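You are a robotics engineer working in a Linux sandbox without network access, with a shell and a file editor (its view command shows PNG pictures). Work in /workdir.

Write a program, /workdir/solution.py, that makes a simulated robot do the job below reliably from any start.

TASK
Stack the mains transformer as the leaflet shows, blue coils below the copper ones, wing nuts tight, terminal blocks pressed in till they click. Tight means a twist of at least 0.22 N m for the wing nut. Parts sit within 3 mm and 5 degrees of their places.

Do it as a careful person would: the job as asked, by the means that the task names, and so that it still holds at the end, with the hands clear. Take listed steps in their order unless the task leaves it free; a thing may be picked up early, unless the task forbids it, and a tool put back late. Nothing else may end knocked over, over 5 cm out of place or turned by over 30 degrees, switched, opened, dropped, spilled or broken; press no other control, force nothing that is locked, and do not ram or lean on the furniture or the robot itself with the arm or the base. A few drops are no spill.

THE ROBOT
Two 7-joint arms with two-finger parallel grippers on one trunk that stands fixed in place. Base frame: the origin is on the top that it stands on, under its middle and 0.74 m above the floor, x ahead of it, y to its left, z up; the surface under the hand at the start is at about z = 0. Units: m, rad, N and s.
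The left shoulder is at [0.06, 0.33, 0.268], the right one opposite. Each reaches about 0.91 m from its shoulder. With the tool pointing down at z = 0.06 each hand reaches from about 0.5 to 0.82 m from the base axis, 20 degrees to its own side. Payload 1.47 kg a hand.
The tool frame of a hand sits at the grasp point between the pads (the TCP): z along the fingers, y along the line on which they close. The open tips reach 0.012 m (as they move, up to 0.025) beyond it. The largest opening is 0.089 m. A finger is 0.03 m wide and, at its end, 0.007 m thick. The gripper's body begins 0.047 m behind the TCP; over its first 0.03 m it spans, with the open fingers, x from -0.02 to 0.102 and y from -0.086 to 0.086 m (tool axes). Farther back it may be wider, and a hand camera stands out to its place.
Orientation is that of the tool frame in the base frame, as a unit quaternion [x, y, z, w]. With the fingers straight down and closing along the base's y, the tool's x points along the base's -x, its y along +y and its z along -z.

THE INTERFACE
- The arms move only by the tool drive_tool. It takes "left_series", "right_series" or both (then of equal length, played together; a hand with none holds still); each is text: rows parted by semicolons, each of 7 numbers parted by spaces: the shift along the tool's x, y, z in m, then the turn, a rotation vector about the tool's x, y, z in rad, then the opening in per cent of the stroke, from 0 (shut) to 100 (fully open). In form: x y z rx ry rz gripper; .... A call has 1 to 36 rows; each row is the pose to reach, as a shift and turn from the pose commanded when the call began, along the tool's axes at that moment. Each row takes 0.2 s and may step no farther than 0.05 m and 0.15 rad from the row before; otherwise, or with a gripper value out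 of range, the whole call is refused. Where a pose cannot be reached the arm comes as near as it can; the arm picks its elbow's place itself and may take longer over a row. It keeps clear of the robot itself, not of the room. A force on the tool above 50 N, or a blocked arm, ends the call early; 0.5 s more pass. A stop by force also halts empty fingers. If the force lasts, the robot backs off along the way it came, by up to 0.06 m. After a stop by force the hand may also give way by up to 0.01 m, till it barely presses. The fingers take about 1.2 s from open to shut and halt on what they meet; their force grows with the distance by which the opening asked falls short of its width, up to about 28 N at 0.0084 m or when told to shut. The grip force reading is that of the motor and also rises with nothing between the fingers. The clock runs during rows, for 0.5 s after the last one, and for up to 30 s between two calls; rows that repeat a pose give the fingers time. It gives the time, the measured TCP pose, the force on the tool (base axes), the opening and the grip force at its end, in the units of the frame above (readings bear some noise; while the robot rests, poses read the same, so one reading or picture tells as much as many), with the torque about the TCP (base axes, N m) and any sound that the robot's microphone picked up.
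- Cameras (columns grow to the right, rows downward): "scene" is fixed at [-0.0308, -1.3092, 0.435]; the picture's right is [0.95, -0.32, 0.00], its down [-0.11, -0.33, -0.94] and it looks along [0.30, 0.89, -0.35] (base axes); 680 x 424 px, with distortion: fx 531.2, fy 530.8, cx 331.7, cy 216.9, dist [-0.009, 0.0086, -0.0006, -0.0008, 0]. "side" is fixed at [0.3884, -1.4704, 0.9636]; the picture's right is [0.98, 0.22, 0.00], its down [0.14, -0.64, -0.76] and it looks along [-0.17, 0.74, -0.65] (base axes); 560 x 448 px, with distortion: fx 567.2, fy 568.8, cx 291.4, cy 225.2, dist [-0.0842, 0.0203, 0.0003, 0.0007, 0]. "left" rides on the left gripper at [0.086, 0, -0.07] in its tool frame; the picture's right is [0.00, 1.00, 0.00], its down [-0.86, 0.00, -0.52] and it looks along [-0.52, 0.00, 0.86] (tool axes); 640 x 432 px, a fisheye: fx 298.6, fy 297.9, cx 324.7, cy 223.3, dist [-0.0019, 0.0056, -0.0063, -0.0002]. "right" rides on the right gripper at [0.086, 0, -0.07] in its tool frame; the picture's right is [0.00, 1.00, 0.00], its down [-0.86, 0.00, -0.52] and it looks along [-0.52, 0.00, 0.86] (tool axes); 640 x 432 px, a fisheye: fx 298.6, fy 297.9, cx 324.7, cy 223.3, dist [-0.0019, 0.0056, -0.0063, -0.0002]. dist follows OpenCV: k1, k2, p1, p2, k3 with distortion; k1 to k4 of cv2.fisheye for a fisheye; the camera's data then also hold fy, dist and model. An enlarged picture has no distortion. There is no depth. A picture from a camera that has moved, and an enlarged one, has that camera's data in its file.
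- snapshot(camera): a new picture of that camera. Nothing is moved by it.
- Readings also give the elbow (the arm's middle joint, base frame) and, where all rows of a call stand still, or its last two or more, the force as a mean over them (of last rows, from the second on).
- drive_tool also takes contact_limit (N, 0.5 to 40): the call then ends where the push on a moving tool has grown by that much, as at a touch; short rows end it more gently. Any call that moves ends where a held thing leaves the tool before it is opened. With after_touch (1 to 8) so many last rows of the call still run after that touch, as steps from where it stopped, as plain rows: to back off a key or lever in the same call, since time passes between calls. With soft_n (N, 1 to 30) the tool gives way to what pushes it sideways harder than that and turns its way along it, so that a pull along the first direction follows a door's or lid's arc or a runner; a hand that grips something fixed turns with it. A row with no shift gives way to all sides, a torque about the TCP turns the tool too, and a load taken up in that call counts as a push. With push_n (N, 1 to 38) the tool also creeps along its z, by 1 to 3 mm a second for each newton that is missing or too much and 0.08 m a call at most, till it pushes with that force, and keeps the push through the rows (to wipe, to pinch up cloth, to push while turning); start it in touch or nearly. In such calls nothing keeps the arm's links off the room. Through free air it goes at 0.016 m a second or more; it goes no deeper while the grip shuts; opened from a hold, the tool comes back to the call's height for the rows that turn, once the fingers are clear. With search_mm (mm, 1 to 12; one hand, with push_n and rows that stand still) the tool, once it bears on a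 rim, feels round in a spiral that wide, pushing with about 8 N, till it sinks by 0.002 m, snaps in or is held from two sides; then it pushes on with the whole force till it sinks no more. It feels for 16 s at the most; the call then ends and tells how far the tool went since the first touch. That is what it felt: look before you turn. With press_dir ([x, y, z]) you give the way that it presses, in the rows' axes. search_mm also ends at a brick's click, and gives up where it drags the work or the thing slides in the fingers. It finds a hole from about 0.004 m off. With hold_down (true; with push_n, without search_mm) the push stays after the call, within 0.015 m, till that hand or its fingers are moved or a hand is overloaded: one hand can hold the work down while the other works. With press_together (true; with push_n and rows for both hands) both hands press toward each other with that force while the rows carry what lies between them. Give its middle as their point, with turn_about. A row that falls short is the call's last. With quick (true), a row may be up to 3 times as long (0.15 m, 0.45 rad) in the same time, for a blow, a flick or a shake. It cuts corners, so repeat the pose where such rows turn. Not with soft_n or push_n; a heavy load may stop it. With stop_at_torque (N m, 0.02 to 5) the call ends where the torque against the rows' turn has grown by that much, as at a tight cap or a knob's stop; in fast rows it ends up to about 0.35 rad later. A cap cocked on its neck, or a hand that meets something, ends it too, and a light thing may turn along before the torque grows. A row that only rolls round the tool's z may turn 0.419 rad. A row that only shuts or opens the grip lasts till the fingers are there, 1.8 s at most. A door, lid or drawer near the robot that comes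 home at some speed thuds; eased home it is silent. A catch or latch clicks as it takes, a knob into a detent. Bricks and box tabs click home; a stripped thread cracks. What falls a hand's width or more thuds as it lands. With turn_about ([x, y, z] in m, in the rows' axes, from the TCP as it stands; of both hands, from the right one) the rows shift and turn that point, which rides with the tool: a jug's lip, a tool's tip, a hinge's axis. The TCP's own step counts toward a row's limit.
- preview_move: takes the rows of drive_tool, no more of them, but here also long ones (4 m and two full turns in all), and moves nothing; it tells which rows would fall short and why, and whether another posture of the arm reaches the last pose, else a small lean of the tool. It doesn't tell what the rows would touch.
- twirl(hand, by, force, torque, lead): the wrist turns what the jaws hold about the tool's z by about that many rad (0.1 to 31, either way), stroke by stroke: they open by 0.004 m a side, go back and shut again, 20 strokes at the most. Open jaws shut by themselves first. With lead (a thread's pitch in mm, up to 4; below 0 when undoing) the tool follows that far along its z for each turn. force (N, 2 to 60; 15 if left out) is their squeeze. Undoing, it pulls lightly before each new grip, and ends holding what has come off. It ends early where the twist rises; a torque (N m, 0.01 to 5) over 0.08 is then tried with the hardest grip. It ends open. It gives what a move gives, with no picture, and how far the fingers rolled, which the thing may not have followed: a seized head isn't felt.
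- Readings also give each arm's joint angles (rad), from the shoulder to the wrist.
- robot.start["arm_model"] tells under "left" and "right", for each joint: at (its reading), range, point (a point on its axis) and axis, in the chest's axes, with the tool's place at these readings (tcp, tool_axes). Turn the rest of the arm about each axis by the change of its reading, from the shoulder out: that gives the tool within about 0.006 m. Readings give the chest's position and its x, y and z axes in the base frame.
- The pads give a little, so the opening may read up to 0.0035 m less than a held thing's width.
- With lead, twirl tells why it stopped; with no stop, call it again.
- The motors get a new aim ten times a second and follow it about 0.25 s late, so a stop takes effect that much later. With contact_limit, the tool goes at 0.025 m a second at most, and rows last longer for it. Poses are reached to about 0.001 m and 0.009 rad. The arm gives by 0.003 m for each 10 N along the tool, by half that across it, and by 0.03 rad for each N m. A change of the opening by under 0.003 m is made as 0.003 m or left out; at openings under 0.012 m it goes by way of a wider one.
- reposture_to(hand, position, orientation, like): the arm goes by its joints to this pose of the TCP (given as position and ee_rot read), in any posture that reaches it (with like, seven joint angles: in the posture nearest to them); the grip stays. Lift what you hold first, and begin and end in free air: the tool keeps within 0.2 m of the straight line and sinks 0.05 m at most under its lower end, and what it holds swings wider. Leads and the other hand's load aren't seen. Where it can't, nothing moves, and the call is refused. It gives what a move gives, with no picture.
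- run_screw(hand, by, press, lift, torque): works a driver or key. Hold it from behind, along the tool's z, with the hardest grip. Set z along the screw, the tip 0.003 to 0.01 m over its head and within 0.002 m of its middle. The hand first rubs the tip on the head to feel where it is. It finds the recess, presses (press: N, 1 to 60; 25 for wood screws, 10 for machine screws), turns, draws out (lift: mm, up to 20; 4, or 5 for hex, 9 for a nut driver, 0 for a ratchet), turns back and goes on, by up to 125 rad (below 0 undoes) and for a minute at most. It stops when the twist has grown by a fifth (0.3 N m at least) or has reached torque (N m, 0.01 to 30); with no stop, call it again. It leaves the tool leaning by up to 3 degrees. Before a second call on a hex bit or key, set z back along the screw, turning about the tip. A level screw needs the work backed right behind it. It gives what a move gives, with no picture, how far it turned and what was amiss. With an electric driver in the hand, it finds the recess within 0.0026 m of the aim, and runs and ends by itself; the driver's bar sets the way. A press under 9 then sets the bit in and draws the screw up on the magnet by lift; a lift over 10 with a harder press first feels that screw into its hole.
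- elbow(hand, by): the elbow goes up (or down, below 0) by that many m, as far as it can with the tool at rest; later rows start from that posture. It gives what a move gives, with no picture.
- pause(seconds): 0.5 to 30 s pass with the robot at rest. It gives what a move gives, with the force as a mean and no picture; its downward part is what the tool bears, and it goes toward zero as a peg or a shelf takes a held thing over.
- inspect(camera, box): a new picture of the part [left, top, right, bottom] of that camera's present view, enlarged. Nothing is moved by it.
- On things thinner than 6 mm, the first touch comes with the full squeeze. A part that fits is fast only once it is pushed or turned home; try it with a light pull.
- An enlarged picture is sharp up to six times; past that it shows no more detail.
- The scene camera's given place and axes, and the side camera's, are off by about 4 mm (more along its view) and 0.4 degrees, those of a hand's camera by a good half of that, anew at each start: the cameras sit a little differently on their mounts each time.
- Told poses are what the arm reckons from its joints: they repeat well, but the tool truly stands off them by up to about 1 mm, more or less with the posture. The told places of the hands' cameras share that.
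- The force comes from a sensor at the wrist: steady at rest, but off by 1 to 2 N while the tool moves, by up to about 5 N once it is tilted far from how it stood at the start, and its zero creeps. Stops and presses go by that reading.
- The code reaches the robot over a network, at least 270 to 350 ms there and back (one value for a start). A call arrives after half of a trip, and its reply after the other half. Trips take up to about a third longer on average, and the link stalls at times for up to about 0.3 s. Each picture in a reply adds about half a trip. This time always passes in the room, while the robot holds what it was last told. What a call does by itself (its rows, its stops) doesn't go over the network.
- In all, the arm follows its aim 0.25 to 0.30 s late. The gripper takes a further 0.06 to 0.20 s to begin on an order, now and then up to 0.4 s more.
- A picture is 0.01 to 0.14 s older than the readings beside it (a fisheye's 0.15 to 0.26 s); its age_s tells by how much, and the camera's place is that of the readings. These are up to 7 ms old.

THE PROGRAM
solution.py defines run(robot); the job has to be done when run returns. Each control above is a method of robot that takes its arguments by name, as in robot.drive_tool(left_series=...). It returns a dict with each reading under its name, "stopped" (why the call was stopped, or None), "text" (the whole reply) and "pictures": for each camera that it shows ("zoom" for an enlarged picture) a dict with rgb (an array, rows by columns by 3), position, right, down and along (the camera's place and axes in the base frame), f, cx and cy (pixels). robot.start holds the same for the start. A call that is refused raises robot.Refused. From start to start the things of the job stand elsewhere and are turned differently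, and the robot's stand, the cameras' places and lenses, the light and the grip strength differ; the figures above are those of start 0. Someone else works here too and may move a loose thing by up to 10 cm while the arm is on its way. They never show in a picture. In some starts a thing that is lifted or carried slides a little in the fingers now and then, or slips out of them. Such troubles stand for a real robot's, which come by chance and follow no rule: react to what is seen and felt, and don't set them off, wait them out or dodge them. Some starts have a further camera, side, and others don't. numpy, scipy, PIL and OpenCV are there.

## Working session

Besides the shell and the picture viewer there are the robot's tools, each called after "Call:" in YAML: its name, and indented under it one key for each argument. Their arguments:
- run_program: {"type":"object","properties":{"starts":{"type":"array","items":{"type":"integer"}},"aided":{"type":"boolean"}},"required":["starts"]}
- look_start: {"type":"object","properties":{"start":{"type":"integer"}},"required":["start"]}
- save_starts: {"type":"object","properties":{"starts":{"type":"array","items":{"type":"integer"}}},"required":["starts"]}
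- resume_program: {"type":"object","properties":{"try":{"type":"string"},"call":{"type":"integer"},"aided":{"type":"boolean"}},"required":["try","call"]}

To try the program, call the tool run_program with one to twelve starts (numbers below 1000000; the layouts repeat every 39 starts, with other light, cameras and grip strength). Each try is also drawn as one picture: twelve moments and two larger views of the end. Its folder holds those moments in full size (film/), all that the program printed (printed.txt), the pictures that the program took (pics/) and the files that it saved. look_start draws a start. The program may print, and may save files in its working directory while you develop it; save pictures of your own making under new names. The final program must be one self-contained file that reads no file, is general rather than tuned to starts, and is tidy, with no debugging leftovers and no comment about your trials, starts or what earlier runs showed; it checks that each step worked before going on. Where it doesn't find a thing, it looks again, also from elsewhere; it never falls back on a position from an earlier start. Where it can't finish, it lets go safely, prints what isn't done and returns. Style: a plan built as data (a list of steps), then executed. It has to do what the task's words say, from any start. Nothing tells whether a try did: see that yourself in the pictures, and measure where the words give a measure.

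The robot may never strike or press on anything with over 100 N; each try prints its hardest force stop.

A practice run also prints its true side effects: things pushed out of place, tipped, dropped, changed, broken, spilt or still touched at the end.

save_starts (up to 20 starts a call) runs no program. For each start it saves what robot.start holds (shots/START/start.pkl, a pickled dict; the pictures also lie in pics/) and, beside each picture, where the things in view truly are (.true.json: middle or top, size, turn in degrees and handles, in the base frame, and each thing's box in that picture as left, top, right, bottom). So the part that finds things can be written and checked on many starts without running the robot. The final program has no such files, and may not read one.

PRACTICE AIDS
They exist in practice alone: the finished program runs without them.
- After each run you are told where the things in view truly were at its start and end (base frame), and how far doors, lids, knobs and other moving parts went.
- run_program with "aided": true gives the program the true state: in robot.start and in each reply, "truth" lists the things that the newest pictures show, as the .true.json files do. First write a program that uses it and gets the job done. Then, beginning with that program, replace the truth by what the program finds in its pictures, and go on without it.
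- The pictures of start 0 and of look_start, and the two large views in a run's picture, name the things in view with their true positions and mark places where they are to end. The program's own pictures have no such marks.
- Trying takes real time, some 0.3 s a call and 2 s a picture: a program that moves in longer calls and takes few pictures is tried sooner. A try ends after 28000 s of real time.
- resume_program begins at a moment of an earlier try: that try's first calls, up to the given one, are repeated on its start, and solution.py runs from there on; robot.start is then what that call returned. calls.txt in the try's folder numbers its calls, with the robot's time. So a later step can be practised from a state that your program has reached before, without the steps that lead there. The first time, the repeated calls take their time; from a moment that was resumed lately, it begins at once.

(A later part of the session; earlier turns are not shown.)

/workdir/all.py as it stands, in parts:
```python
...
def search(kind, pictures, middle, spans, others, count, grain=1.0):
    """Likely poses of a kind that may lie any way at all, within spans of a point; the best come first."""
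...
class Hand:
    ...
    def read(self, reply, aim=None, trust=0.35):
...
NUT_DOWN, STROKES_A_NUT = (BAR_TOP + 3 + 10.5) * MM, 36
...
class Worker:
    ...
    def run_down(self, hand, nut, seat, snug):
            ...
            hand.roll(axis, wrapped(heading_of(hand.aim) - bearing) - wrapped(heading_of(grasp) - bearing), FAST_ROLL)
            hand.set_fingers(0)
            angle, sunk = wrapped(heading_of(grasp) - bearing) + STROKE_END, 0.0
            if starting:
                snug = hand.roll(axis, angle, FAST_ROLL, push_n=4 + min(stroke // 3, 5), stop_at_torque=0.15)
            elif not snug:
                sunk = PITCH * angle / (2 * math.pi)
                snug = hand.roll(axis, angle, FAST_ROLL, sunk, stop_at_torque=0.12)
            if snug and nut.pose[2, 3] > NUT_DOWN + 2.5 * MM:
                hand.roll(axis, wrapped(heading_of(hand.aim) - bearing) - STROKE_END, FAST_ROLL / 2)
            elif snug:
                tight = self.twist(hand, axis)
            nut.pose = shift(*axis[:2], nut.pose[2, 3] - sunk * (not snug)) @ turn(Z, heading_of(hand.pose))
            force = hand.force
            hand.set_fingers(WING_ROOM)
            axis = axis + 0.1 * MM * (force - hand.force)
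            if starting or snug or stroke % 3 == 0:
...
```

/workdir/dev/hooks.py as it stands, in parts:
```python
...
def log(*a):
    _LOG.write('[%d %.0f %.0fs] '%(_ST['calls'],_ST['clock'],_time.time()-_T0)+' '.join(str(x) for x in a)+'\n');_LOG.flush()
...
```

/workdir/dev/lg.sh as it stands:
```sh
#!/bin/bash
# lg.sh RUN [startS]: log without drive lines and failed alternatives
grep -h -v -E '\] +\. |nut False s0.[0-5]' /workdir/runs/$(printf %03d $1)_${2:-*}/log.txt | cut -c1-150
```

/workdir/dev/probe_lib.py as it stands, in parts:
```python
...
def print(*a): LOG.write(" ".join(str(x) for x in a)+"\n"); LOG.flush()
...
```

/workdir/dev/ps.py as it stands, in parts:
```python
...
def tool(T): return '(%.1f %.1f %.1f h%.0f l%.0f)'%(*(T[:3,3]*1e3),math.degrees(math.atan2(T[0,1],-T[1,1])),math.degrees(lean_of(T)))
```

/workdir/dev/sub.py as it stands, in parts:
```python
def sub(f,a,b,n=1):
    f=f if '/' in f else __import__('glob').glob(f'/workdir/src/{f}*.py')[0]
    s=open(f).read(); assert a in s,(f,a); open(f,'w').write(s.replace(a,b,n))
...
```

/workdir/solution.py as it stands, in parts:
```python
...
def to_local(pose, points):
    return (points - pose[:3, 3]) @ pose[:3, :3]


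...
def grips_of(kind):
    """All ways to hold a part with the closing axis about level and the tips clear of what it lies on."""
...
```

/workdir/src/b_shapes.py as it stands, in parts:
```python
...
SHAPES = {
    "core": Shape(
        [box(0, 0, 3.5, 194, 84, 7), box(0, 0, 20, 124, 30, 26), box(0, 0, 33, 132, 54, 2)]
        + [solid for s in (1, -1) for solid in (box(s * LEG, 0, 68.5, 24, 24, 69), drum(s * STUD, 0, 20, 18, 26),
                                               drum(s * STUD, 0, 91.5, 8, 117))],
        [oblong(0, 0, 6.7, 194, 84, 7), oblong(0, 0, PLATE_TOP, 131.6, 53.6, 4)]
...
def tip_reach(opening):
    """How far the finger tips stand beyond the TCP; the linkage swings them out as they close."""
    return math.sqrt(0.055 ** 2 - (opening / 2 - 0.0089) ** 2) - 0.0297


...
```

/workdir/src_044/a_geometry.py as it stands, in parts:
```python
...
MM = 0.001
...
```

```bash
cd /workdir && grep -n "STUD_TOP\|BAR_TOP" src/b_shapes.py | head -3; python3 - <<'E'
import glob,re,numpy as np
zs=[];undo=[]
for f in sorted(glob.glob('runs/04[1-4]_*/log.txt')):
    L=open(f).read().splitlines();z=None;last=None
    for i,l in enumerate(L):
        m=re.search(r'measure#\d+ nut True s\S+ \(\S+ \S+ (\S+)',l)
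        if m:
            z=float(m[1])
            if last: zs.append(z);last=None
        m=re.search(r'g2\d F .* Tz (\S+)',l)
        if m and float(m[1])>.36 and z and 140<z<160: last=1;zs.append(z)
        if 'torque grew' in l and i+1<len(L) and re.search(r'drive . ([4-9]|\d\d)  ',L[i+1]): undo.append((f[5:16],l[:6],z))
zs=np.array(zs);print(len(zs),np.percentile(zs,[0,1,10,50,90,99,100]));print(undo)
E
```

```text
159:PLATE_TOP, LEG_TOP, COLLAR_TOP, STUD_TOP, BAR_TOP = 34.0, 103.0, 33.0, 150.0, 135.0
186:                                              circle(s * STUD, 0, STUD_TOP, 3, 16))],
320 [145.8 147.4 148.5 149.7 150.9 151.5 151.8]
[('043_start54', '[935 2', 151.2)]
```

```bash
cd /workdir && python3 - <<'E'
exec(open('/workdir/dev/sub.py').read())
sub('g','nut.pose[2, 3] > NUT_DOWN + 2.5 * MM:','nut.pose[2, 3] > NUT_DOWN + 4.5 * MM:')
E
python3 build.py hooks 044_start62:610; sed -n 1,32p src/a_geometry.py
```

```text
resume /workdir/runs/044_start62/v/state0610.pkl at step 14
2622 lines
"""Stacks the mains transformer as its leaflet shows.

The hand cameras survey the bench and every thing is found by fitting a wire model to the
pictures. PLAN lists the leaflet's steps. Each part is looked at again just before it is taken,
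measured in the fingers above its seat, lowered under force control and checked in its place.
A part that lies on its side, or that no hand can take straight to its seat, is first set down
on a free spot. Lengths are in metres; part drawings are written in millimetres.
"""
import contextlib
import functools
import itertools
import math
from dataclasses import dataclass, field, replace

import cv2
import numpy as np
from scipy import fft
from scipy.spatial.transform import Rotation

MM = 0.001
X, Y, Z = 0, 1, 2
QUARTER = math.pi / 2
UP = np.array([0.0, 0.0, 1.0])


class Trouble(Exception):
    """A step did not work out. The weight tells how much that speaks against trying the same again."""
    weight = 1


class Replan(Trouble):
    """The part is not where the plan had it; nothing has gone wrong yet."""
```

Call:
resume_program:
  try: "044_start62"
  call: 610

```text
start 62: the program ran to its end; ended at 3879 s after 905 calls; force stops 0; side effects: none; picture: runs/046_start62/film.png
truly, at the start (base frame, m): transformer core middle [0.273, 0.012, 0.075], turned -85.0 degrees; iron yoke middle [0.225, 0.362, 0.012], turned -178.0 degrees; clamp bar middle [0.151, -0.016, 0.016], turned -95.0 degrees; fibre spacer middle [0.169, 0.293, 0.02], turned -87.0 degrees; primary coil middle [0.052, 0.203, 0.014], turned -16.0 degrees; fibre spacer middle [0.173, 0.209, 0.02], turned -87.0 degrees; secondary coil middle [-0.035, -0.202, 0.014], turned -115.0 degrees; stud sleeve middle [0.335, -0.19, 0.057], turned -90.0 degrees; steel washer middle [0.205, -0.19, 0.02], turned -90.0 degrees; fibre spacer middle [0.253, 0.298, 0.02], turned -87.0 degrees; primary coil middle [0.391, 0.197, 0.014], turned 129.0 degrees; fibre spacer middle [0.257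, 0.214, 0.02], turned -87.0 degrees; secondary coil middle [0.287, -0.398, 0.014], turned -14.0 degrees; stud sleeve middle [0.335, -0.31, 0.057], turned -90.0 degrees; steel washer middle [0.205, -0.31, 0.02], turned -90.0 degrees; wing nut middle [0.277, -0.493, 0.008], turned -177.0 degrees
truly, at the end (base frame, m): transformer core middle [0.272, 0.012, 0.075], turned -86.0 degrees; iron yoke middle [0.272, 0.013, 0.115], turned 94.0 degrees; clamp bar middle [0.272, 0.012, 0.131], turned -86.0 degrees; fibre spacer middle [0.276, -0.026, 0.071], turned -176.0 degrees; primary coil middle [0.276, -0.025, 0.054], turned -176.0 degrees; fibre spacer middle [0.275, -0.025, 0.037], turned -86.0 degrees; secondary coil middle [0.27, 0.05, 0.088], turned 94.0 degrees; stud sleeve middle [0.267, 0.093, 0.081], turned -81.0 degrees; steel washer middle [0.267, 0.093, 0.137], turned -147.0 degrees; fibre spacer middle [0.27, 0.051, 0.071], turned -85.0 degrees; primary coil middle [0.27, 0.05, 0.054], turned -175.0 degrees; fibre spacer middle [0.27, 0.051, 0.037], turned -86.0 degrees; secondary coil middle [0.276, -0.025, 0.088], turned -176.0 degrees; stud sleeve middle [0.278, -0.069, 0.081], turned -41.0 degrees; steel washer middle [0.279, -0.068, 0.137], turned -168.0 degrees; wing nut middle [0.279, -0.068, 0.149], turned -66.0 degrees
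resumed with ['4.51 times; it has an f, cx and cy of its own', 'arm_model', 'chest axes', 'chest position', 'clock', 'pictures', 'stopped', 'text'] ['zoom']
the nut slipped from the fingers; looking for it
the nut slipped from the fingers; looking for it
the nut slipped from the fingers; looking for it
the nut slipped from the fingers; looking for it
the nut slipped from the fingers; looking for it
the left arm finds no way there; trying again
the nut slipped from the fingers; looking for it
the nut slipped from the fingers; looking for it
the nut is not seen in the fingers; trying again
the terminal lies a little differently; trying again
the terminal lies a little differently; trying again
```

```bash
cd /workdir && bash dev/lg.sh 46 | grep -E "LEG|TROUBLE|LOCATE|drag|END|LOAD" | cut -c1-175 | head -90
```

```text
[612 0 539s] LEG nut (209.5 -372.6 8.0 y-113.4 t0.0) right w0 (211.6 -373.7 45.1 h-15 l-30) -> (276.3 -400.5 45.1 h-15 l-30) stop 17.4s
[612 0 539s]  > drag
[645 1482 623s] LOCATE#2 nut guess (203.3 -372.0 9.2 y-114.6 t34.6) -> (203.4 -372.3 6.7 y-114.9 t32.0) slant 0 s0.80 4 views 14s None
[645 1482 629s] LEG nut (203.4 -372.3 6.7 y-114.9 t32.0) right w0 (205.2 -372.7 47.7 h-45 l-30) -> (269.9 -399.5 47.7 h-45 l-30) stop 6.3s
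[645 1482 629s]  > drag
[675 1599 707s] LOCATE#4 nut guess (271.6 -401.1 10.2 y116.7 t18.0) -> (271.5 -401.4 8.0 y116.5 t18.3) slant 0 s0.86 4 views 12s None
[675 1599 712s] LEG nut (271.5 -401.4 8.0 y116.5 t18.3) right w39 (276.8 -400.9 27.5 h26 l-0) -> (404.3 -32.0 26.5 h-101 l62) stop 4.9s
[685 1642 726s] TROUBLE in swing : the nut slipped from the fingers
[720 1747 803s] LOCATE#9 nut guess (445.4 -255.5 10.7 y-28.7 t18.7) -> (444.5 -256.8 8.0 y-28.7 t18.3) slant 0 s0.83 4 views 12s None
[720 1747 807s] LEG nut (444.5 -256.8 8.0 y-28.7 t18.3) left w39 (440.5 -260.3 27.5 h-119 l-0) -> (390.9 184.0 26.5 h-131 l62) stop 4.0s
[733 1800 823s] TROUBLE in swing : the nut slipped from the fingers
[759 1881 899s] LOCATE#14 nut guess (372.7 -175.0 24.5 y-76.8 t36.7) -> (369.0 -194.9 8.8 y92.7 t33.2) slant 33 s0.12 4 views 15s None
[775 1933 929s] LOCATE#15 nut guess (435.8 -61.2 7.9 y175.4 t5.7) -> (435.4 -55.2 6.7 y153.6 t32.0) slant 0 s0.58 4 views 13s None
[791 1981 963s] LOCATE#16 nut guess (282.9 -75.2 143.3 y-163.0 t20.7) -> (289.9 -79.0 165.2 y177.7 t28.6) slant 29 s0.18 4 views 19s None
[791 1981 969s] LEG nut (435.4 -55.2 6.7 y153.6 t32.0) right w39 (438.5 -49.0 25.2 h64 l-2) -> (480.0 289.9 27.4 h90 l30) stop 6.2s
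[804 2038 986s] TROUBLE in swing : the nut slipped from the fingers
[830 2117 1059s] LOCATE#19 nut guess (419.9 163.9 10.2 y-120.4 t20.3) -> (419.6 163.8 8.0 y-120.9 t18.3) slant 0 s0.71 4 views 14s None
[830 2117 1064s] LEG nut (419.6 163.8 8.0 y-120.9 t18.3) right w39 (414.4 164.8 27.4 h149 l0) -> (384.3 259.6 26.5 h101 l62) stop 5.0s
[841 2160 1078s] TROUBLE in swing : the nut slipped from the fingers
[867 2238 1147s] LOCATE#24 nut guess (439.3 111.7 9.4 y20.6 t17.6) -> (439.7 111.7 8.0 y21.3 t18.3) slant 0 s0.83 4 views 13s None
[867 2238 1155s] LEG nut (439.7 111.7 8.0 y21.3 t18.3) right w0 (438.5 114.9 40.6 h45 l-0) -> (373.8 141.7 40.6 h45 l-0) stop 7.4s
[867 2238 1155s]  > drag
[900 2357 1238s] LOCATE#26 nut guess (439.2 111.4 9.5 y20.4 t18.2) -> (439.6 111.5 8.0 y-159.0 t18.3) slant 0 s0.83 4 views 14s None
[900 2357 1246s] LEG nut (439.6 111.5 8.0 y-159.0 t18.3) right w0 (438.4 114.7 40.6 h75 l-0) -> (373.7 141.5 40.6 h75 l-0) stop 7.8s
[900 2357 1246s]  > drag
[930 2474 1331s] LOCATE#28 nut guess (429.1 128.3 11.6 y-114.8 t1.3) -> (429.6 128.2 10.5 y64.9 t0.0) slant 0 s0.70 4 views 14s None
[930 2474 1331s] LEG nut (429.6 128.2 10.5 y64.9 t0.0) right w39 (429.6 128.2 34.8 h155 l-0) -> (267.5 93.4 180.3 h64 l-0) last 0.2s
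[946 2518 1347s] TROUBLE in swing : the nut slipped from the fingers
[972 2595 1426s] LOCATE#41 nut guess (440.3 118.3 9.4 y140.0 t15.9) -> (440.6 118.6 8.0 y139.6 t18.3) slant 0 s0.74 4 views 17s None
[972 2595 1431s] LEG nut (440.6 118.6 8.0 y139.6 t18.3) left w39 (442.5 123.7 27.4 h50 l0) -> (396.6 -40.7 26.5 h71 l62) stop 5.1s
[986 2654 1449s]   LOAD#45 nut held s0.82 [ 0.    0.2  -0.03] [ 0.08  0.09 -0.02]
[993 2667 1456s] LEG nut (397.4 -32.8 10.5 y149.1 t0.0) right w39 (397.4 -32.8 34.8 h59 l-0) -> (266.2 93.0 180.5 h64 l-0) last 0.2s
[1013 2714 1474s]   LOAD#62 nut held s0.98 [ 0.09  0.11 -0.  ] [-0.08  0.2   0.01]
[1100 2886 1723s] LEG nut (277.4 -491.1 8.0 y-176.9 t0.0) left w39 (276.5 -474.4 26.3 h-87 l60) -> (288.0 -84.2 172.8 h-56 l-30) last 2.3s
[1114 2922 1736s] TROUBLE in swing : the left arm finds no way there
[1114 2922 1738s] LEG nut (277.4 -491.1 8.0 y-176.9 t0.0) right w39 (277.3 -489.0 28.2 h93 l-15) -> (268.3 -51.5 158.3 h-56 l75) last 2.3s
[1137 2980 1759s] TROUBLE in swing : the nut slipped from the fingers
[1163 3058 1828s] LOCATE#78 nut guess (278.7 -432.9 3.4 y-149.8 t10.7) -> (277.1 -428.9 6.7 y-134.6 t32.0) slant 0 s0.81 4 views 13s None
[1163 3058 1837s] LEG nut (277.1 -428.9 6.7 y-134.6 t32.0) right w39 (270.0 -421.8 27.7 h135 l13) -> (400.0 -43.6 31.2 h-90 l45) stop 8.4s
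[1174 3109 1853s] TROUBLE in swing : the nut slipped from the fingers
[1200 3188 1924s] LOCATE#81 nut guess (332.8 -348.7 4.4 y-12.4 t32.3) -> (336.0 -353.1 10.5 y-15.3 t0.0) slant 0 s0.76 4 views 14s None
[1200 3188 1925s] LEG nut (336.0 -353.1 10.5 y-15.3 t0.0) right w39 (334.8 -357.8 33.6 h-105 l-15) -> (280.1 -64.2 179.1 h64 l-15) last 1.2s
[1220 3252 1948s]   LOAD#93 nut held s0.60 [-0.43  0.42 -0.35] [-0.22 -0.15  0.24]
[1220 3252 1948s] TROUBLE in align : the nut is not seen in the fingers
[1230 3263 1955s]   LOAD#95 nut held s0.68 [-0.56  0.22 -0.5 ] [-0.55 -0.17  0.36]
[1352 3515 2214s] LEG terminal (417.6 70.9 9.0 y-95.5 t0.0) right w28 (416.1 71.0 25.8 h175 l-0) -> (400.0 -44.7 25.8 h90 l-0) stop 2.6s
[1359 3538 2222s] TROUBLE in take : the terminal lies a little differently
[1359 3538 2225s] LEG terminal (416.5 69.6 9.0 y86.0 t0.0) right w28 (415.0 69.7 25.8 h176 l-0) -> (400.0 -44.7 25.8 h90 l-0) stop 2.2s
[1369 3558 2233s]   LOAD#126 terminal held s1.01 [-0.04  0.04  0.03] [-0.06  0.02  0.08]
[1376 3570 2241s] LEG terminal (400.4 -45.9 9.0 y0.1 t0.0) right w28 (400.3 -26.9 27.2 h-90 l60) -> (322.2 -248.6 37.1 h-0 l-30) stop 1.3s
[1394 3615 2260s]   LOAD#152 terminal held s0.98 [0.76 0.09 0.78] [-0.04  0.31  0.04]
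[1397 3618 2263s]   LOAD#154 terminal held s0.95 [0.94 0.12 0.9 ] [ 0.01  0.07 -0.03]
[1405 3632 2270s] LEG terminal (302.3 -250.0 18.0 y90.1 t0.1) left w18 (302.4 -250.0 37.3 h-90 l0) -> (270.5 33.1 161.7 h-85 l0) last 0.2s
[1424 3674 2288s]   LOAD#173 terminal held s1.07 [ 0.39 -0.21  0.39] [-0.04 -0.23 -0.04]
[1430 3688 2306s] LEG terminal (414.3 -139.3 9.0 y-159.4 t0.0) left w28 (413.8 -137.9 25.8 h-69 l-0) -> (400.0 -44.7 25.8 h-90 l-0) stop 2.5s
[1441 3708 2315s]   LOAD#183 terminal held s0.80 [-0.17 -0.53 -0.11] [-0.08  0.29 -0.03]
[1447 3719 2322s] LEG terminal (399.7 -47.1 9.0 y-179.6 t0.0) right w28 (399.6 -28.1 27.2 h-90 l60) -> (322.6 -250.1 37.0 h-0 l-30) stop 1.7s
[1460 3752 2335s] TROUBLE in take : the terminal lies a little differently
[1460 3752 2336s] LEG terminal (399.4 -47.3 9.0 y-0.4 t0.0) right w28 (399.5 -28.2 27.2 h-90 l60) -> (252.4 -249.6 37.0 h-0 l-30) stop 1.1s
[1480 3802 2358s]   LOAD#226 terminal held s1.02 [-0.2   0.15 -0.21] [ 0.05  0.16 -0.05]
[1488 3816 2366s] LEG terminal (233.4 -250.1 18.1 y89.7 t0.2) left w18 (233.4 -250.0 37.4 h-90 l0) -> (273.9 -8.4 162.4 h-86 l-0) last 0.2s
[1507 3857 2384s]   LOAD#245 terminal held s1.04 [-0.1  -0.37 -0.1 ] [-0.09 -0.04  0.02]
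[1515 3879 2400s] END
```

```bash
cd /workdir && W=150 bash dev/ld.sh 46 676 686 | grep -v measure; W=150 bash dev/ld.sh 46 727 734| grep -v measure;  W=150 bash dev/ld.sh 46 939 947| grep -v measure; W=150 bash dev/ld.sh 46 1128 1138| grep -v measure; grep -n '"nut"' -A14 src/b_shapes.py | head -60; cat dev/drops.py
```

```text
677 . r 26  (280.3 -406.6 97.3 h27 l-0) op 50.8 g0 F [0.1, 0.2, 0.4] Tz 0.01  
679 . r 2  (278.5 -404.9 71.9 h27 l-0) op 50.8 g0 F [-0.1, -0.3, 0.5] Tz 0.0  
680 . r 15 {'cl': 3} (277.2 -401.7 31.3 h27 l0) op 50.8 g0 F [-0.3, -0.2, 0.4] Tz -0.01  
681 . r 17 {'cl': 2} (277.2 -401.8 24.9 h27 l0) op 50.8 g0 F [-0.3, -0.1, 0.8] Tz 0.0 stop 16 (right)
682 . r 2  (277.8 -401.8 26.1 h27 l0) op 38.4 g28 F [0.9, -1.0, 3.1] Tz 0.01  
683 . r 2  (276.9 -401.1 64.8 h27 l0) op 38.4 g28 F [-0.1, -0.3, -0.2] Tz 0.0  
683 > put
685 . r 36  (395.8 -232.1 100.3 h-65 l-0) op 26.8 g0 F [-0.1, -0.4, 0.1] Tz 0.0 stop 21 (right): the held thing left the tool; the commanded pose is n
685 TROUBLE in swing : the nut slipped from the fingers
686 . r 2  (395.6 -232.2 100.2 h-65 l-0) op 43.6 g0 F [-0.2, -0.4, 0.4] Tz 0.0  
727 . l 2  (438.1 -258.3 72.3 h-118 l-0) op 51.2 g0 F [0.3, -0.1, 0.2] Tz 0.0  
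728 . l 15 {'cl': 3} (442.0 -260.4 31.9 h-118 l-0) op 51.2 g0 F [0.7, -0.5, 0.4] Tz 0.0  
729 . l 18 {'cl': 2} (442.1 -260.1 25.2 h-118 l-0) op 51.2 g0 F [0.2, 0.3, 0.8] Tz 0.0 stop 18 (left)
730 . l 2  (441.9 -260.4 26.1 h-118 l-0) op 38.4 g28 F [-0.9, -0.5, 2.7] Tz 0.01  
731 . l 2  (442.0 -259.6 65.1 h-118 l0) op 38.4 g28 F [0.3, -0.3, -0.1] Tz 0.01  
731 > put
733 . l 34  (433.5 -108.5 100.9 h-127 l0) op 26.4 g0 F [0.8, -0.6, 0.8] Tz 0.01 stop 9 (left): the held thing left the tool; the commanded pose is now
733 TROUBLE in swing : the nut slipped from the fingers
734 . l 2  (433.3 -108.4 100.8 h-127 l-0) op 44.4 g0 F [0.2, -0.2, 0.5] Tz 0.0  
940 . r 2  (429.2 128.7 80.1 h155 l0) op 50.8 g0 F [-0.3, 0.5, 0.3] Tz 0.0  
941 . r 15 {'cl': 3} (430.1 128.9 38.6 h155 l0) op 50.8 g0 F [-0.2, 0.4, 0.3] Tz 0.0  
942 . r 5 {'cl': 2} (430.4 128.9 34.2 h155 l0) op 50.8 g0 F [-0.1, 0.4, 0.5] Tz 0.0  
943 . r 2  (430.2 129.0 35.4 h155 l0) op 38.8 g28 F [-0.1, 0.3, 0.7] Tz 0.0  
944 . r 2  (429.9 129.2 75.3 h155 l0) op 38.8 g28 F [-0.3, 0.3, 0.2] Tz 0.0  
946 . r 19  (381.8 124.0 117.0 h129 l-0) op 26.8 g0 F [0.1, 0.7, 0.8] Tz -0.01 stop 6 (right): the held thing left the tool; the commanded pose is now
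946 TROUBLE in swing : the nut slipped from the fingers
947 . r 2  (381.8 123.7 117.4 h129 l-0) op 43.6 g0 F [0.0, 0.2, 0.4] Tz -0.01  
1128 . r 36  (362.4 -326.7 125.6 h57 l-0) op 50.8 g0 F [0.2, -0.3, 0.8] Tz 0.01  
1129 . r 15  (277.9 -489.6 97.6 h93 l-15) op 50.8 g0 F [0.4, 0.1, 1.4] Tz 0.0  
1131 . r 2  (276.8 -490.2 73.7 h93 l-15) op 50.8 g0 F [0.5, 0.1, 0.9] Tz 0.0  
1132 . r 15 {'cl': 3} (276.2 -489.6 32.6 h93 l-15) op 50.8 g0 F [0.6, -0.1, 1.0] Tz -0.01  
1133 . r 6 {'cl': 2} (276.3 -490.5 28.5 h93 l-15) op 50.8 g0 F [0.4, -0.1, 1.2] Tz 0.0  
1134 . r 2  (276.3 -490.4 28.6 h93 l-15) op 38.8 g28 F [0.3, 0.3, 1.3] Tz 0.01  
1135 . r 2  (276.4 -489.9 68.0 h93 l-15) op 38.8 g28 F [0.4, 0.0, 0.8] Tz 0.0  
1137 . r 36  (286.1 -437.7 102.1 h96 l-5) op 26.8 g0 F [0.1, -0.5, 1.1] Tz 0.01 stop 5 (right): the held thing left the tool; the commanded pose is no
1137 TROUBLE in swing : the nut slipped from the fingers
1138 . r 2  (286.1 -437.8 102.0 h96 l-5) op 44.0 g0 F [0.3, -0.4, 1.0] Tz 0.0  
237:    "nut": Shape(
238-        [drum(0, 0, -4.85, 16, 11.3)] + [solid for s in (1, -1) for solid in (
239-            box(s * 12.3, 0, -0.3, 8.6, 3.2, 5), box(s * 14.3, 0, 4.5, 7.6, 3.2, 8))],
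240-        [chain([(s * x, y, z) for x, z in WING], 1.4) for s in (1, -1) for y in (1.5, -1.5)]
241-        + [circle(0, 0, z, radius, round(2.8 * radius))
242-           for z, radius in ((-10.5, 7.7), (-10.5, 5.3), (-9.85, 8.05), (0.8, 7.4), (0.8, 4.3))],
243-        "grey", Face(9.6 * MM, 2 * math.pi, MM * np.array([(s * 14, -y) for s in (1, -1) for y in (0, 5)])),
244-        [rest(8, ON_SIDE @ turn(Z, roll)) for roll in (0, WING_DOWN, -WING_DOWN)]
245-        + [rest(10.5), rest(10.3, UPSIDE_DOWN, False), rest(7, turn(X, math.radians(122)), False)],
246-        rods=[(0, 0, -9.85, 0.3, 8.05)], alike=symmetries(2), spins=True, dip=1.5 * MM, least_cover=0.2, crisp=0.7,
247-        similar=[turn(Z, count * WING_DOWN) for count in (1, -1, 2, -2)],
248-        tilts=[raised(turn(X, s * angle), (10.5 * math.cos(angle) + 7.7 * math.sin(angle)) * MM)
249-               for s in (1, -1) for angle in np.radians([14, 29])],
250-        pinches=wing_pinches()),
251-    "terminal": Shape(
# ---- dev: opens the fingers at a random moment of a carry, to practise the recovery
_D=dict(rows=None,rng=None,done=set(),p=_DROP_P if '_DROP_P' in globals() else 0.5)
def _arm_drop(r,c,w,leg):
    if _D['rng'] is None: _D['rng']=np.random.default_rng(int(abs(w.robot.start['pictures']['scene']['position'][0])*1e6) if 'scene' in w.robot.start['pictures'] else 1)
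    _D['rows']=None
    if id(leg.thing) not in _D['done'] and leg.thing.kind not in _D['done'] and _D['rng'].random()<_D['p']:
        _D['rows']=_D['rng'].uniform(0.15,1.0)
    _D['done'].add(id(leg.thing))
_wrap(Worker,'take',None,_arm_drop)
_drive=Hand.drive
def _dropping(self,rows,trust=.35,**o):
    if self.load and _D['rows'] is not None and not o and len(rows)>4:
        k=min(int(_D['rows']*len(rows)),len(rows)-1);_D['rows']=None;_D['done'].add(self.load.kind)
        rows=(rows+rows[-1:]*3)[:min(k+3,36)];ser=self.series(rows);key=list(ser)[0];R=[r.split() for r in ser[key].split(';')]
        for r in R[k:]: r[6]='%.2f'%min(100,100*(self.opening+.012)/STROKE)
        self.asked=self.opening+.012
        self.read(self.robot.drive_tool(**{key:';'.join(' '.join(r) for r in R)}));log('DROPPED',self.load.kind,'at',_tool(rows[k]))
        raise Lost('dropped')
    return _drive(self,rows,trust,**o)
Hand.drive=_dropping
```

```bash
cd /workdir && python3 - <<'E'
import glob,re,collections
for f in sorted(glob.glob('runs/04[2-4]_*/log.txt')):
    L=open(f).read().splitlines();leg=None;n=collections.Counter();s=collections.Counter()
    for l in L:
        m=re.search(r'LEG (.*?) \(',l)
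        if m: leg='nut' if m[1]=='nut' else 'other';took=False
        if leg and not took and re.search(r'op (\d+\.\d) g2\d',l): took=True;n[leg]+=1
        if 'TROUBLE' in l and 'slipped' in l: s[leg]+=1
    print(f[5:-8],'nut %d/%d other %d/%d'%(s['nut'],n['nut'],s['other'],n['other']),end=' | ')
E
```

```text
042_start39 nut 0/4 other 0/21 | 042_start41 nut 0/4 other 0/20 | 042_start43 nut 0/4 other 1/29 | 042_start45 nut 0/3 other 0/19 | 042_start46 nut 0/9 other 0/22 | 042_start48 nut 0/2 other 5/25 | 042_start49 nut 0/4 other 0/20 | 042_start50 nut 0/14 other 0/14 | 042_start51 nut 0/3 other 1/22 | 042_start53 nut 0/2 other 0/19 | 042_start55 nut 0/2 other 0/23 | 042_start56 nut 0/4 other 0/23 | 043_start40 nut 0/5 other 4/27 | 043_start44 nut 0/3 other 0/21 | 043_start47 nut 0/2 other 1/20 | 043_start52 nut 0/5 other 0/21 | 043_start54 nut 3/10 other 0/20 | 043_start57 nut 0/5 other 3/27 | 043_start58 nut 0/4 other 0/19 | 043_start78 nut 0/4 other 1/23 | 043_start80 nut 2/5 other 1/21 | 043_start84 nut 0/3 other 0/20 | 043_start89 nut 0/5 other 0/21 | 043_start92 nut 0/2 other 0/19 | 044_start20 nut 0/0 other 0/7 | 044_start21 nut 0/7 other 0/20 | 044_start22 nut 0/5 other 1/15 | 044_start23 nut 0/4 other 2/26 | 044_start24 nut 4/13 other 1/23 | 044_start25 nut 0/3 other 0/21 | 044_start26 nut 0/4 other 1/20 | 044_start27 nut 0/3 other 1/21 | 044_start28 nut 0/5 other 1/21 | 044_start59 nut 0/5 other 0/22 | 044_start62 nut 1/2 other 0/18 | 044_start65 nut 1/5 other 3/21 | 
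```

```bash
cd /workdir && grep -n "def wing_pinches" -A16 src/b_shapes.py; grep -n "^WING" src/b_shapes.py; grep -n "def tip_reach" -A5 src/*.py; grep -h "SLID" runs/044_start62/log.txt | cut -c1-120; python3 - <<'E'
exec(open('/workdir/solution.py').read().split('# ---- dev hooks')[0])
for k in SHAPES:
    if SHAPES[k].pinches:
        out=[]
        for g in grips_of(k):
            f=[p for p in SHAPES[k].pinches if abs(p.width-g.width)<1e-6 and abs(abs(p.axis@g.tool[:3,1])-1)<1e-3]
            loc=to_local(g.tool,f[0].patch); tip=tip_reach(g.width)
            out.append((round(g.width*1e3),round((tip-loc[:,2].min())*1e3,1),round(g.cost,1)))
        import collections
        print(k,len(out),sorted(collections.Counter(out).items())[:40] if k=='nut' else np.percentile([o[1] for o in out],[0,25,50,75,100]))
E
```

```text
149:def wing_pinches():
150-    """Pinches on a nut's wing tips. Those at an angle to the wings hold less well, but get at a rolled nut."""
151-    def tips(*across):
152-        return np.array([(s * 19.4, s * y, z) for s in (1, -1) for y in across for z in (3.5, 5, 6.5)]) * MM
153-
154-    askew = [Pinch(turn(Z, side * 0.7 * WING_DOWN)[:3, X], 38.8 * MM, tips(side * 1.3), 1.5, (QUARTER, -QUARTER))
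155-             for side in (1, -1)]
156-    return [Pinch(np.eye(3)[X], 38.8 * MM, tips(-1.5, 0, 1.5)), *askew]
157-
158-
159-PLATE_TOP, LEG_TOP, COLLAR_TOP, STUD_TOP, BAR_TOP = 34.0, 103.0, 33.0, 150.0, 135.0
160-LEG, STUD, SOCKET = 38.0, 81.0, 21.0
161-BOARD_TOP = 10 * MM
162-ON_SIDE, ON_END, UPSIDE_DOWN = turn(X, QUARTER), turn(Y, QUARTER), turn(X, math.pi)
163-RING_FACE = ((19, 19), (19, 6), (6, 19))
164-WING = [(8.0, -7.65), (16.9, -2.85), (18.95, 5.0), (16.0, 10.3), (11.2, 8.55), (7.7, 2.2)]
165-WING_DOWN = math.radians(18.3)      # a nut on its side rolls this far, onto a wing
164:WING = [(8.0, -7.65), (16.9, -2.85), (18.95, 5.0), (16.0, 10.3), (11.2, 8.55), (7.7, 2.2)]
165:WING_DOWN = math.radians(18.3)      # a nut on its side rolls this far, onto a wing
src/b_shapes.py:354:def tip_reach(opening):
src/b_shapes.py-355-    """How far the finger tips stand beyond the TCP; the linkage swings them out as they close."""
src/b_shapes.py-356-    return math.sqrt(0.055 ** 2 - (opening / 2 - 0.0089) ** 2) - 0.0297
src/b_shapes.py-357-
src/b_shapes.py-358-
src/b_shapes.py-359-def hand_solids(opening):
[247 595 553s]   LOAD#24 blue coil SLID s0.77 [-0.15 -0.52  4.4 ] [-0.1   0.16 -0.09]
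[370 866 684s]   LOAD#44 copper coil SLID s1.08 [ 1.44 -0.09  0.8 ] [-0.14 -1.4   0.16]
[431 1000 746s]   LOAD#54 copper coil SLID s1.01 [-0.43 -0.03  4.53] [-0.04  0.06  0.25]
spacer 80 [4.8 5.2 5.8 6.8 9.4]
blue coil 112 [22.3 22.7 27.3 30.7 31.6]
copper coil 112 [22.3 22.7 27.3 30.7 31.6]
yoke 112 [17.3 17.4 26.3 29.4 29.9]
bar 56 [ 6.    6.5   8.85  9.4  16.4 ]
sleeve 1104 [-60.5 -12.6   8.6  17.5  82. ]
washer 384 [2.3   5.2   5.3   5.925 7.8  ]
nut 218 [((39, np.float64(2.3), 1.9), 2), ((39, np.float64(2.9), 1.8), 2), ((39, np.float64(3.0), 1.7), 2), ((39, np.float64(3.1), 1.5), 4), ((39, np.float64(3.5), 1.2), 2), ((39, np.float64(4.0), 1.1), 2), ((39, np.float64(4.1), 1.0), 8), ((39, np.float64(4.2), 1.2), 2), ((39, np.float64(4.3), 1.1), 4), ((39, np.float64(4.3), 1.2), 4), ((39, np.float64(4.6), 0.8), 4), ((39, np.float64(4.8), 0.7), 6), ((39, np.float64(5.0), 0.6), 6), ((39, np.float64(5.0), 0.8), 2), ((39, np.float64(5.0), 1.1), 2), ((39, np.float64(5.1), 0.8), 2), ((39, np.float64(5.3), 0.4), 10), ((39, np.float64(5.3), 0.5), 6), ((39, np.float64(5.3), 0.7), 4), ((39, np.float64(5.5), 0.3), 2), ((39, np.float64(5.6), 0.3), 2), ((39, np.float64(5.6), 0.4), 2), ((39, np.float64(6.0), 0.1), 2), ((39, np.float64(6.0), 0.2), 2), ((39, np.float64(6.0), 0.3), 6), ((39, np.float64(6.1), 0.2), 4), ((39, np.float64(6.5), 0.0), 8), ((39, np.float64(6.5), 0.1), 4), ((39, np.float64(6.5), 0.4), 2), ((39, np.float64(6.6), 0.1), 6), ((39, np.float64(6.8), 0.1), 6), ((39, np.float64(6.9), 0.1), 4), ((39, np.float64(7.0), 0.0), 8), ((39, np.float64(7.1), 0.1), 2), ((39, np.float64(7.3), 0.0), 36), ((39, np.float64(7.5), 0.1), 2), ((39, np.float64(7.8), 0.0), 20), ((39, np.float64(7.8), 0.1), 2), ((39, np.float64(7.8), 2.8), 8), ((39, np.float64(7.9), 0.0), 8)]
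terminal 276 [ 5.6 11.8 14.9 17.6 27.5]
```

```bash
cd /workdir && W=190 bash dev/ld.sh 46 614 622 | grep -v measure | tail -6; W=190 bash dev/ld.sh 46 649 654 | grep -v measure; W=190 bash dev/ld.sh 46 871 877 | grep -v measure;  W=190 bash dev/ld.sh 46 902 907 | grep -v measure; sed -n 62,112p src/b_shapes.py
```

```text
617 . r 25  (211.9 -374.3 79.7 h-15 l-30) op 0.0 g22 F [-0.8, 0.8, 1.0] Tz 0.06  
618 . r 2  (212.2 -374.3 55.0 h-15 l-30) op 0.0 g21 F [-0.8, 0.8, 1.0] Tz 0.05  
619 . r 23 {'cl': 2} (212.3 -374.0 44.2 h-15 l-30) op 0.0 g22 F [-1.0, 0.9, 2.2] Tz 0.06 stop 13 (right)
620 . r 24 {'push_n': 4, 'press_dir': [0.4999999999999999, -1.2246487782064098e-16, 0.8660254037844387]} (276.6 -400.8 33.8 h-15 l-30) op 0.0 g21 F [-0.9, 0.6, 0.8] Tz 0.04  
621 . r 2  (276.7 -400.8 69.0 h-15 l-30) op 0.0 g22 F [-0.7, 0.3, 1.2] Tz 0.01  
621 > seek
649 . r 24 {'cl': 2} (205.1 -372.8 40.3 h-45 l-30) op 0.0 g23 F [-0.7, 0.2, 0.8] Tz -0.03 stop 21 (right)
650 . r 24 {'push_n': 4, 'press_dir': [0.5000000000000002, -9.227533346288624e-17, 0.866025403784439]} (269.8 -399.6 39.0 h-45 l-30) op 0.0 g22 F [-1.2, 0.1, 0.8] Tz -0.06  
651 . r 2  (269.6 -400.4 73.5 h-45 l-30) op 0.0 g23 F [-0.9, 0.3, 0.4] Tz -0.04  
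651 > seek
653 . r 26  (266.0 -367.2 319.9 h96 l0) op 88.8 g0 F [-0.1, -0.5, 0.1] Tz 0.01  
871 . r 23 {'cl': 2} (438.4 114.7 39.1 h45 l0) op 0.0 g22 F [-0.2, 0.1, 0.7] Tz 0.01 stop 15 (right)
872 . r 24 {'push_n': 4, 'press_dir': [4.843236262721865e-16, -3.9049837707366374e-17, 1.0000000000000002]} (374.5 142.0 23.6 h45 l0) op 0.0 g22 F [1.8, -0.9, 3.9] Tz 0.04  
873 . r 2  (373.5 142.0 57.0 h45 l0) op 0.0 g22 F [-0.3, 0.1, 0.1] Tz 0.0  
873 > seek
875 . r 21  (301.4 83.9 319.4 h171 l-0) op 88.8 g0 F [-0.3, 0.3, 0.2] Tz 0.0  
877 . elbow r  {'hand': 'right', 'by': 0.2} (301.5 83.9 319.3 h171 l-0) op 88.8 g0 F [0.0, 0.1, 0.1] Tz 0.0  {'right hand out of reach, approached as far as the arm can': 'row 1'}
902 . r 24  (438.2 114.6 75.2 h75 l0) op 0.0 g23 F [-0.2, 0.2, 0.5] Tz 0.0  
903 . r 2  (438.8 114.3 51.3 h75 l-0) op 0.0 g23 F [-0.2, 0.2, 0.6] Tz -0.01  
904 . r 24 {'cl': 2} (439.3 115.0 39.1 h75 l-0) op 0.0 g23 F [0.0, -0.1, 1.4] Tz 0.0 stop 16 (right)
905 . r 24 {'push_n': 4, 'press_dir': [1.2876776760017452e-16, -1.7029171965146204e-16, 1.0000000000000002]} (375.4 142.0 23.4 h75 l-0) op 0.0 g23 F [1.7, -1.7, 4.8] Tz 0.0  
906 . r 2  (373.5 141.7 56.7 h75 l-0) op 0.0 g23 F [0.0, 0.1, 0.2] Tz 0.0  
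906 > seek


def rest(height, tip=np.eye(4), stands=True):
    return Rest(raised(tip, height * MM), stands)


@dataclass
class Face:
    """What a thing shows from above in its first rest: a level, and points of its colour there."""
    level: float
    period: float
    points: np.ndarray


def face(level, period, *pairs):
    """The points are given without their mirror images."""
    points = [(i * x, j * y) for x, y in pairs for i in (1, -1) for j in (1, -1)]
    return Face(level * MM, period, np.array(points, float) * MM)


@dataclass
class Shape:
    solids: list
    edges: list = field(default_factory=list)
    colour: str = "grey"
    face: Face = None
    rests: list = field(default_factory=list)
    rods: list = field(default_factory=list)        # cylinders about z: x, y, low, high, radius
    alike: list = field(default_factory=list)       # turns after which it is the same
    similar: list = field(default_factory=list)     # turns after which it is easily taken for the same
    marks: list = field(default_factory=list)       # points that tell its sides apart, and whether they are plain
    spins: bool = False                             # whether it fits its seat at any heading
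    pinches: list = field(default_factory=list)
    tilts: list = field(default_factory=list)       # poses in which it can be let go, to settle into a rest
    dip: float = 0.0                                # how far the tips may reach below its underside
    least_cover: float = 0.12                       # the least share of those points that holds it
    holder: str = ""                                # what it lies on when it is laid out
    crisp: float = 0.85                             # how much of its outline shows in a good picture

    def __post_init__(self):
        self.solids = np.array(self.solids)
        self.edges = np.vstack([np.zeros((0, 6)), *self.edges])
        corners = abs(self.solids[:, :3]) + self.solids[:, 3:6]
        self.half_sizes, self.radius = corners.max(0), float(np.linalg.norm(corners, axis=1).max())
        shares = np.array(list(itertools.product((-0.6, 0.6), repeat=3)))
        self.inner = (self.solids[:, None, :3] + shares * self.solids[:, None, 3:6]).reshape(-1, 3)
        self.bulk = np.repeat(self.solids[:, 3:6].prod(1), len(shares))     # what each inner point stands for

    def outline(self, eye):
        """The edge samples, with the sides of the cylinders as seen from eye."""
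        samples = [self.edges]
```

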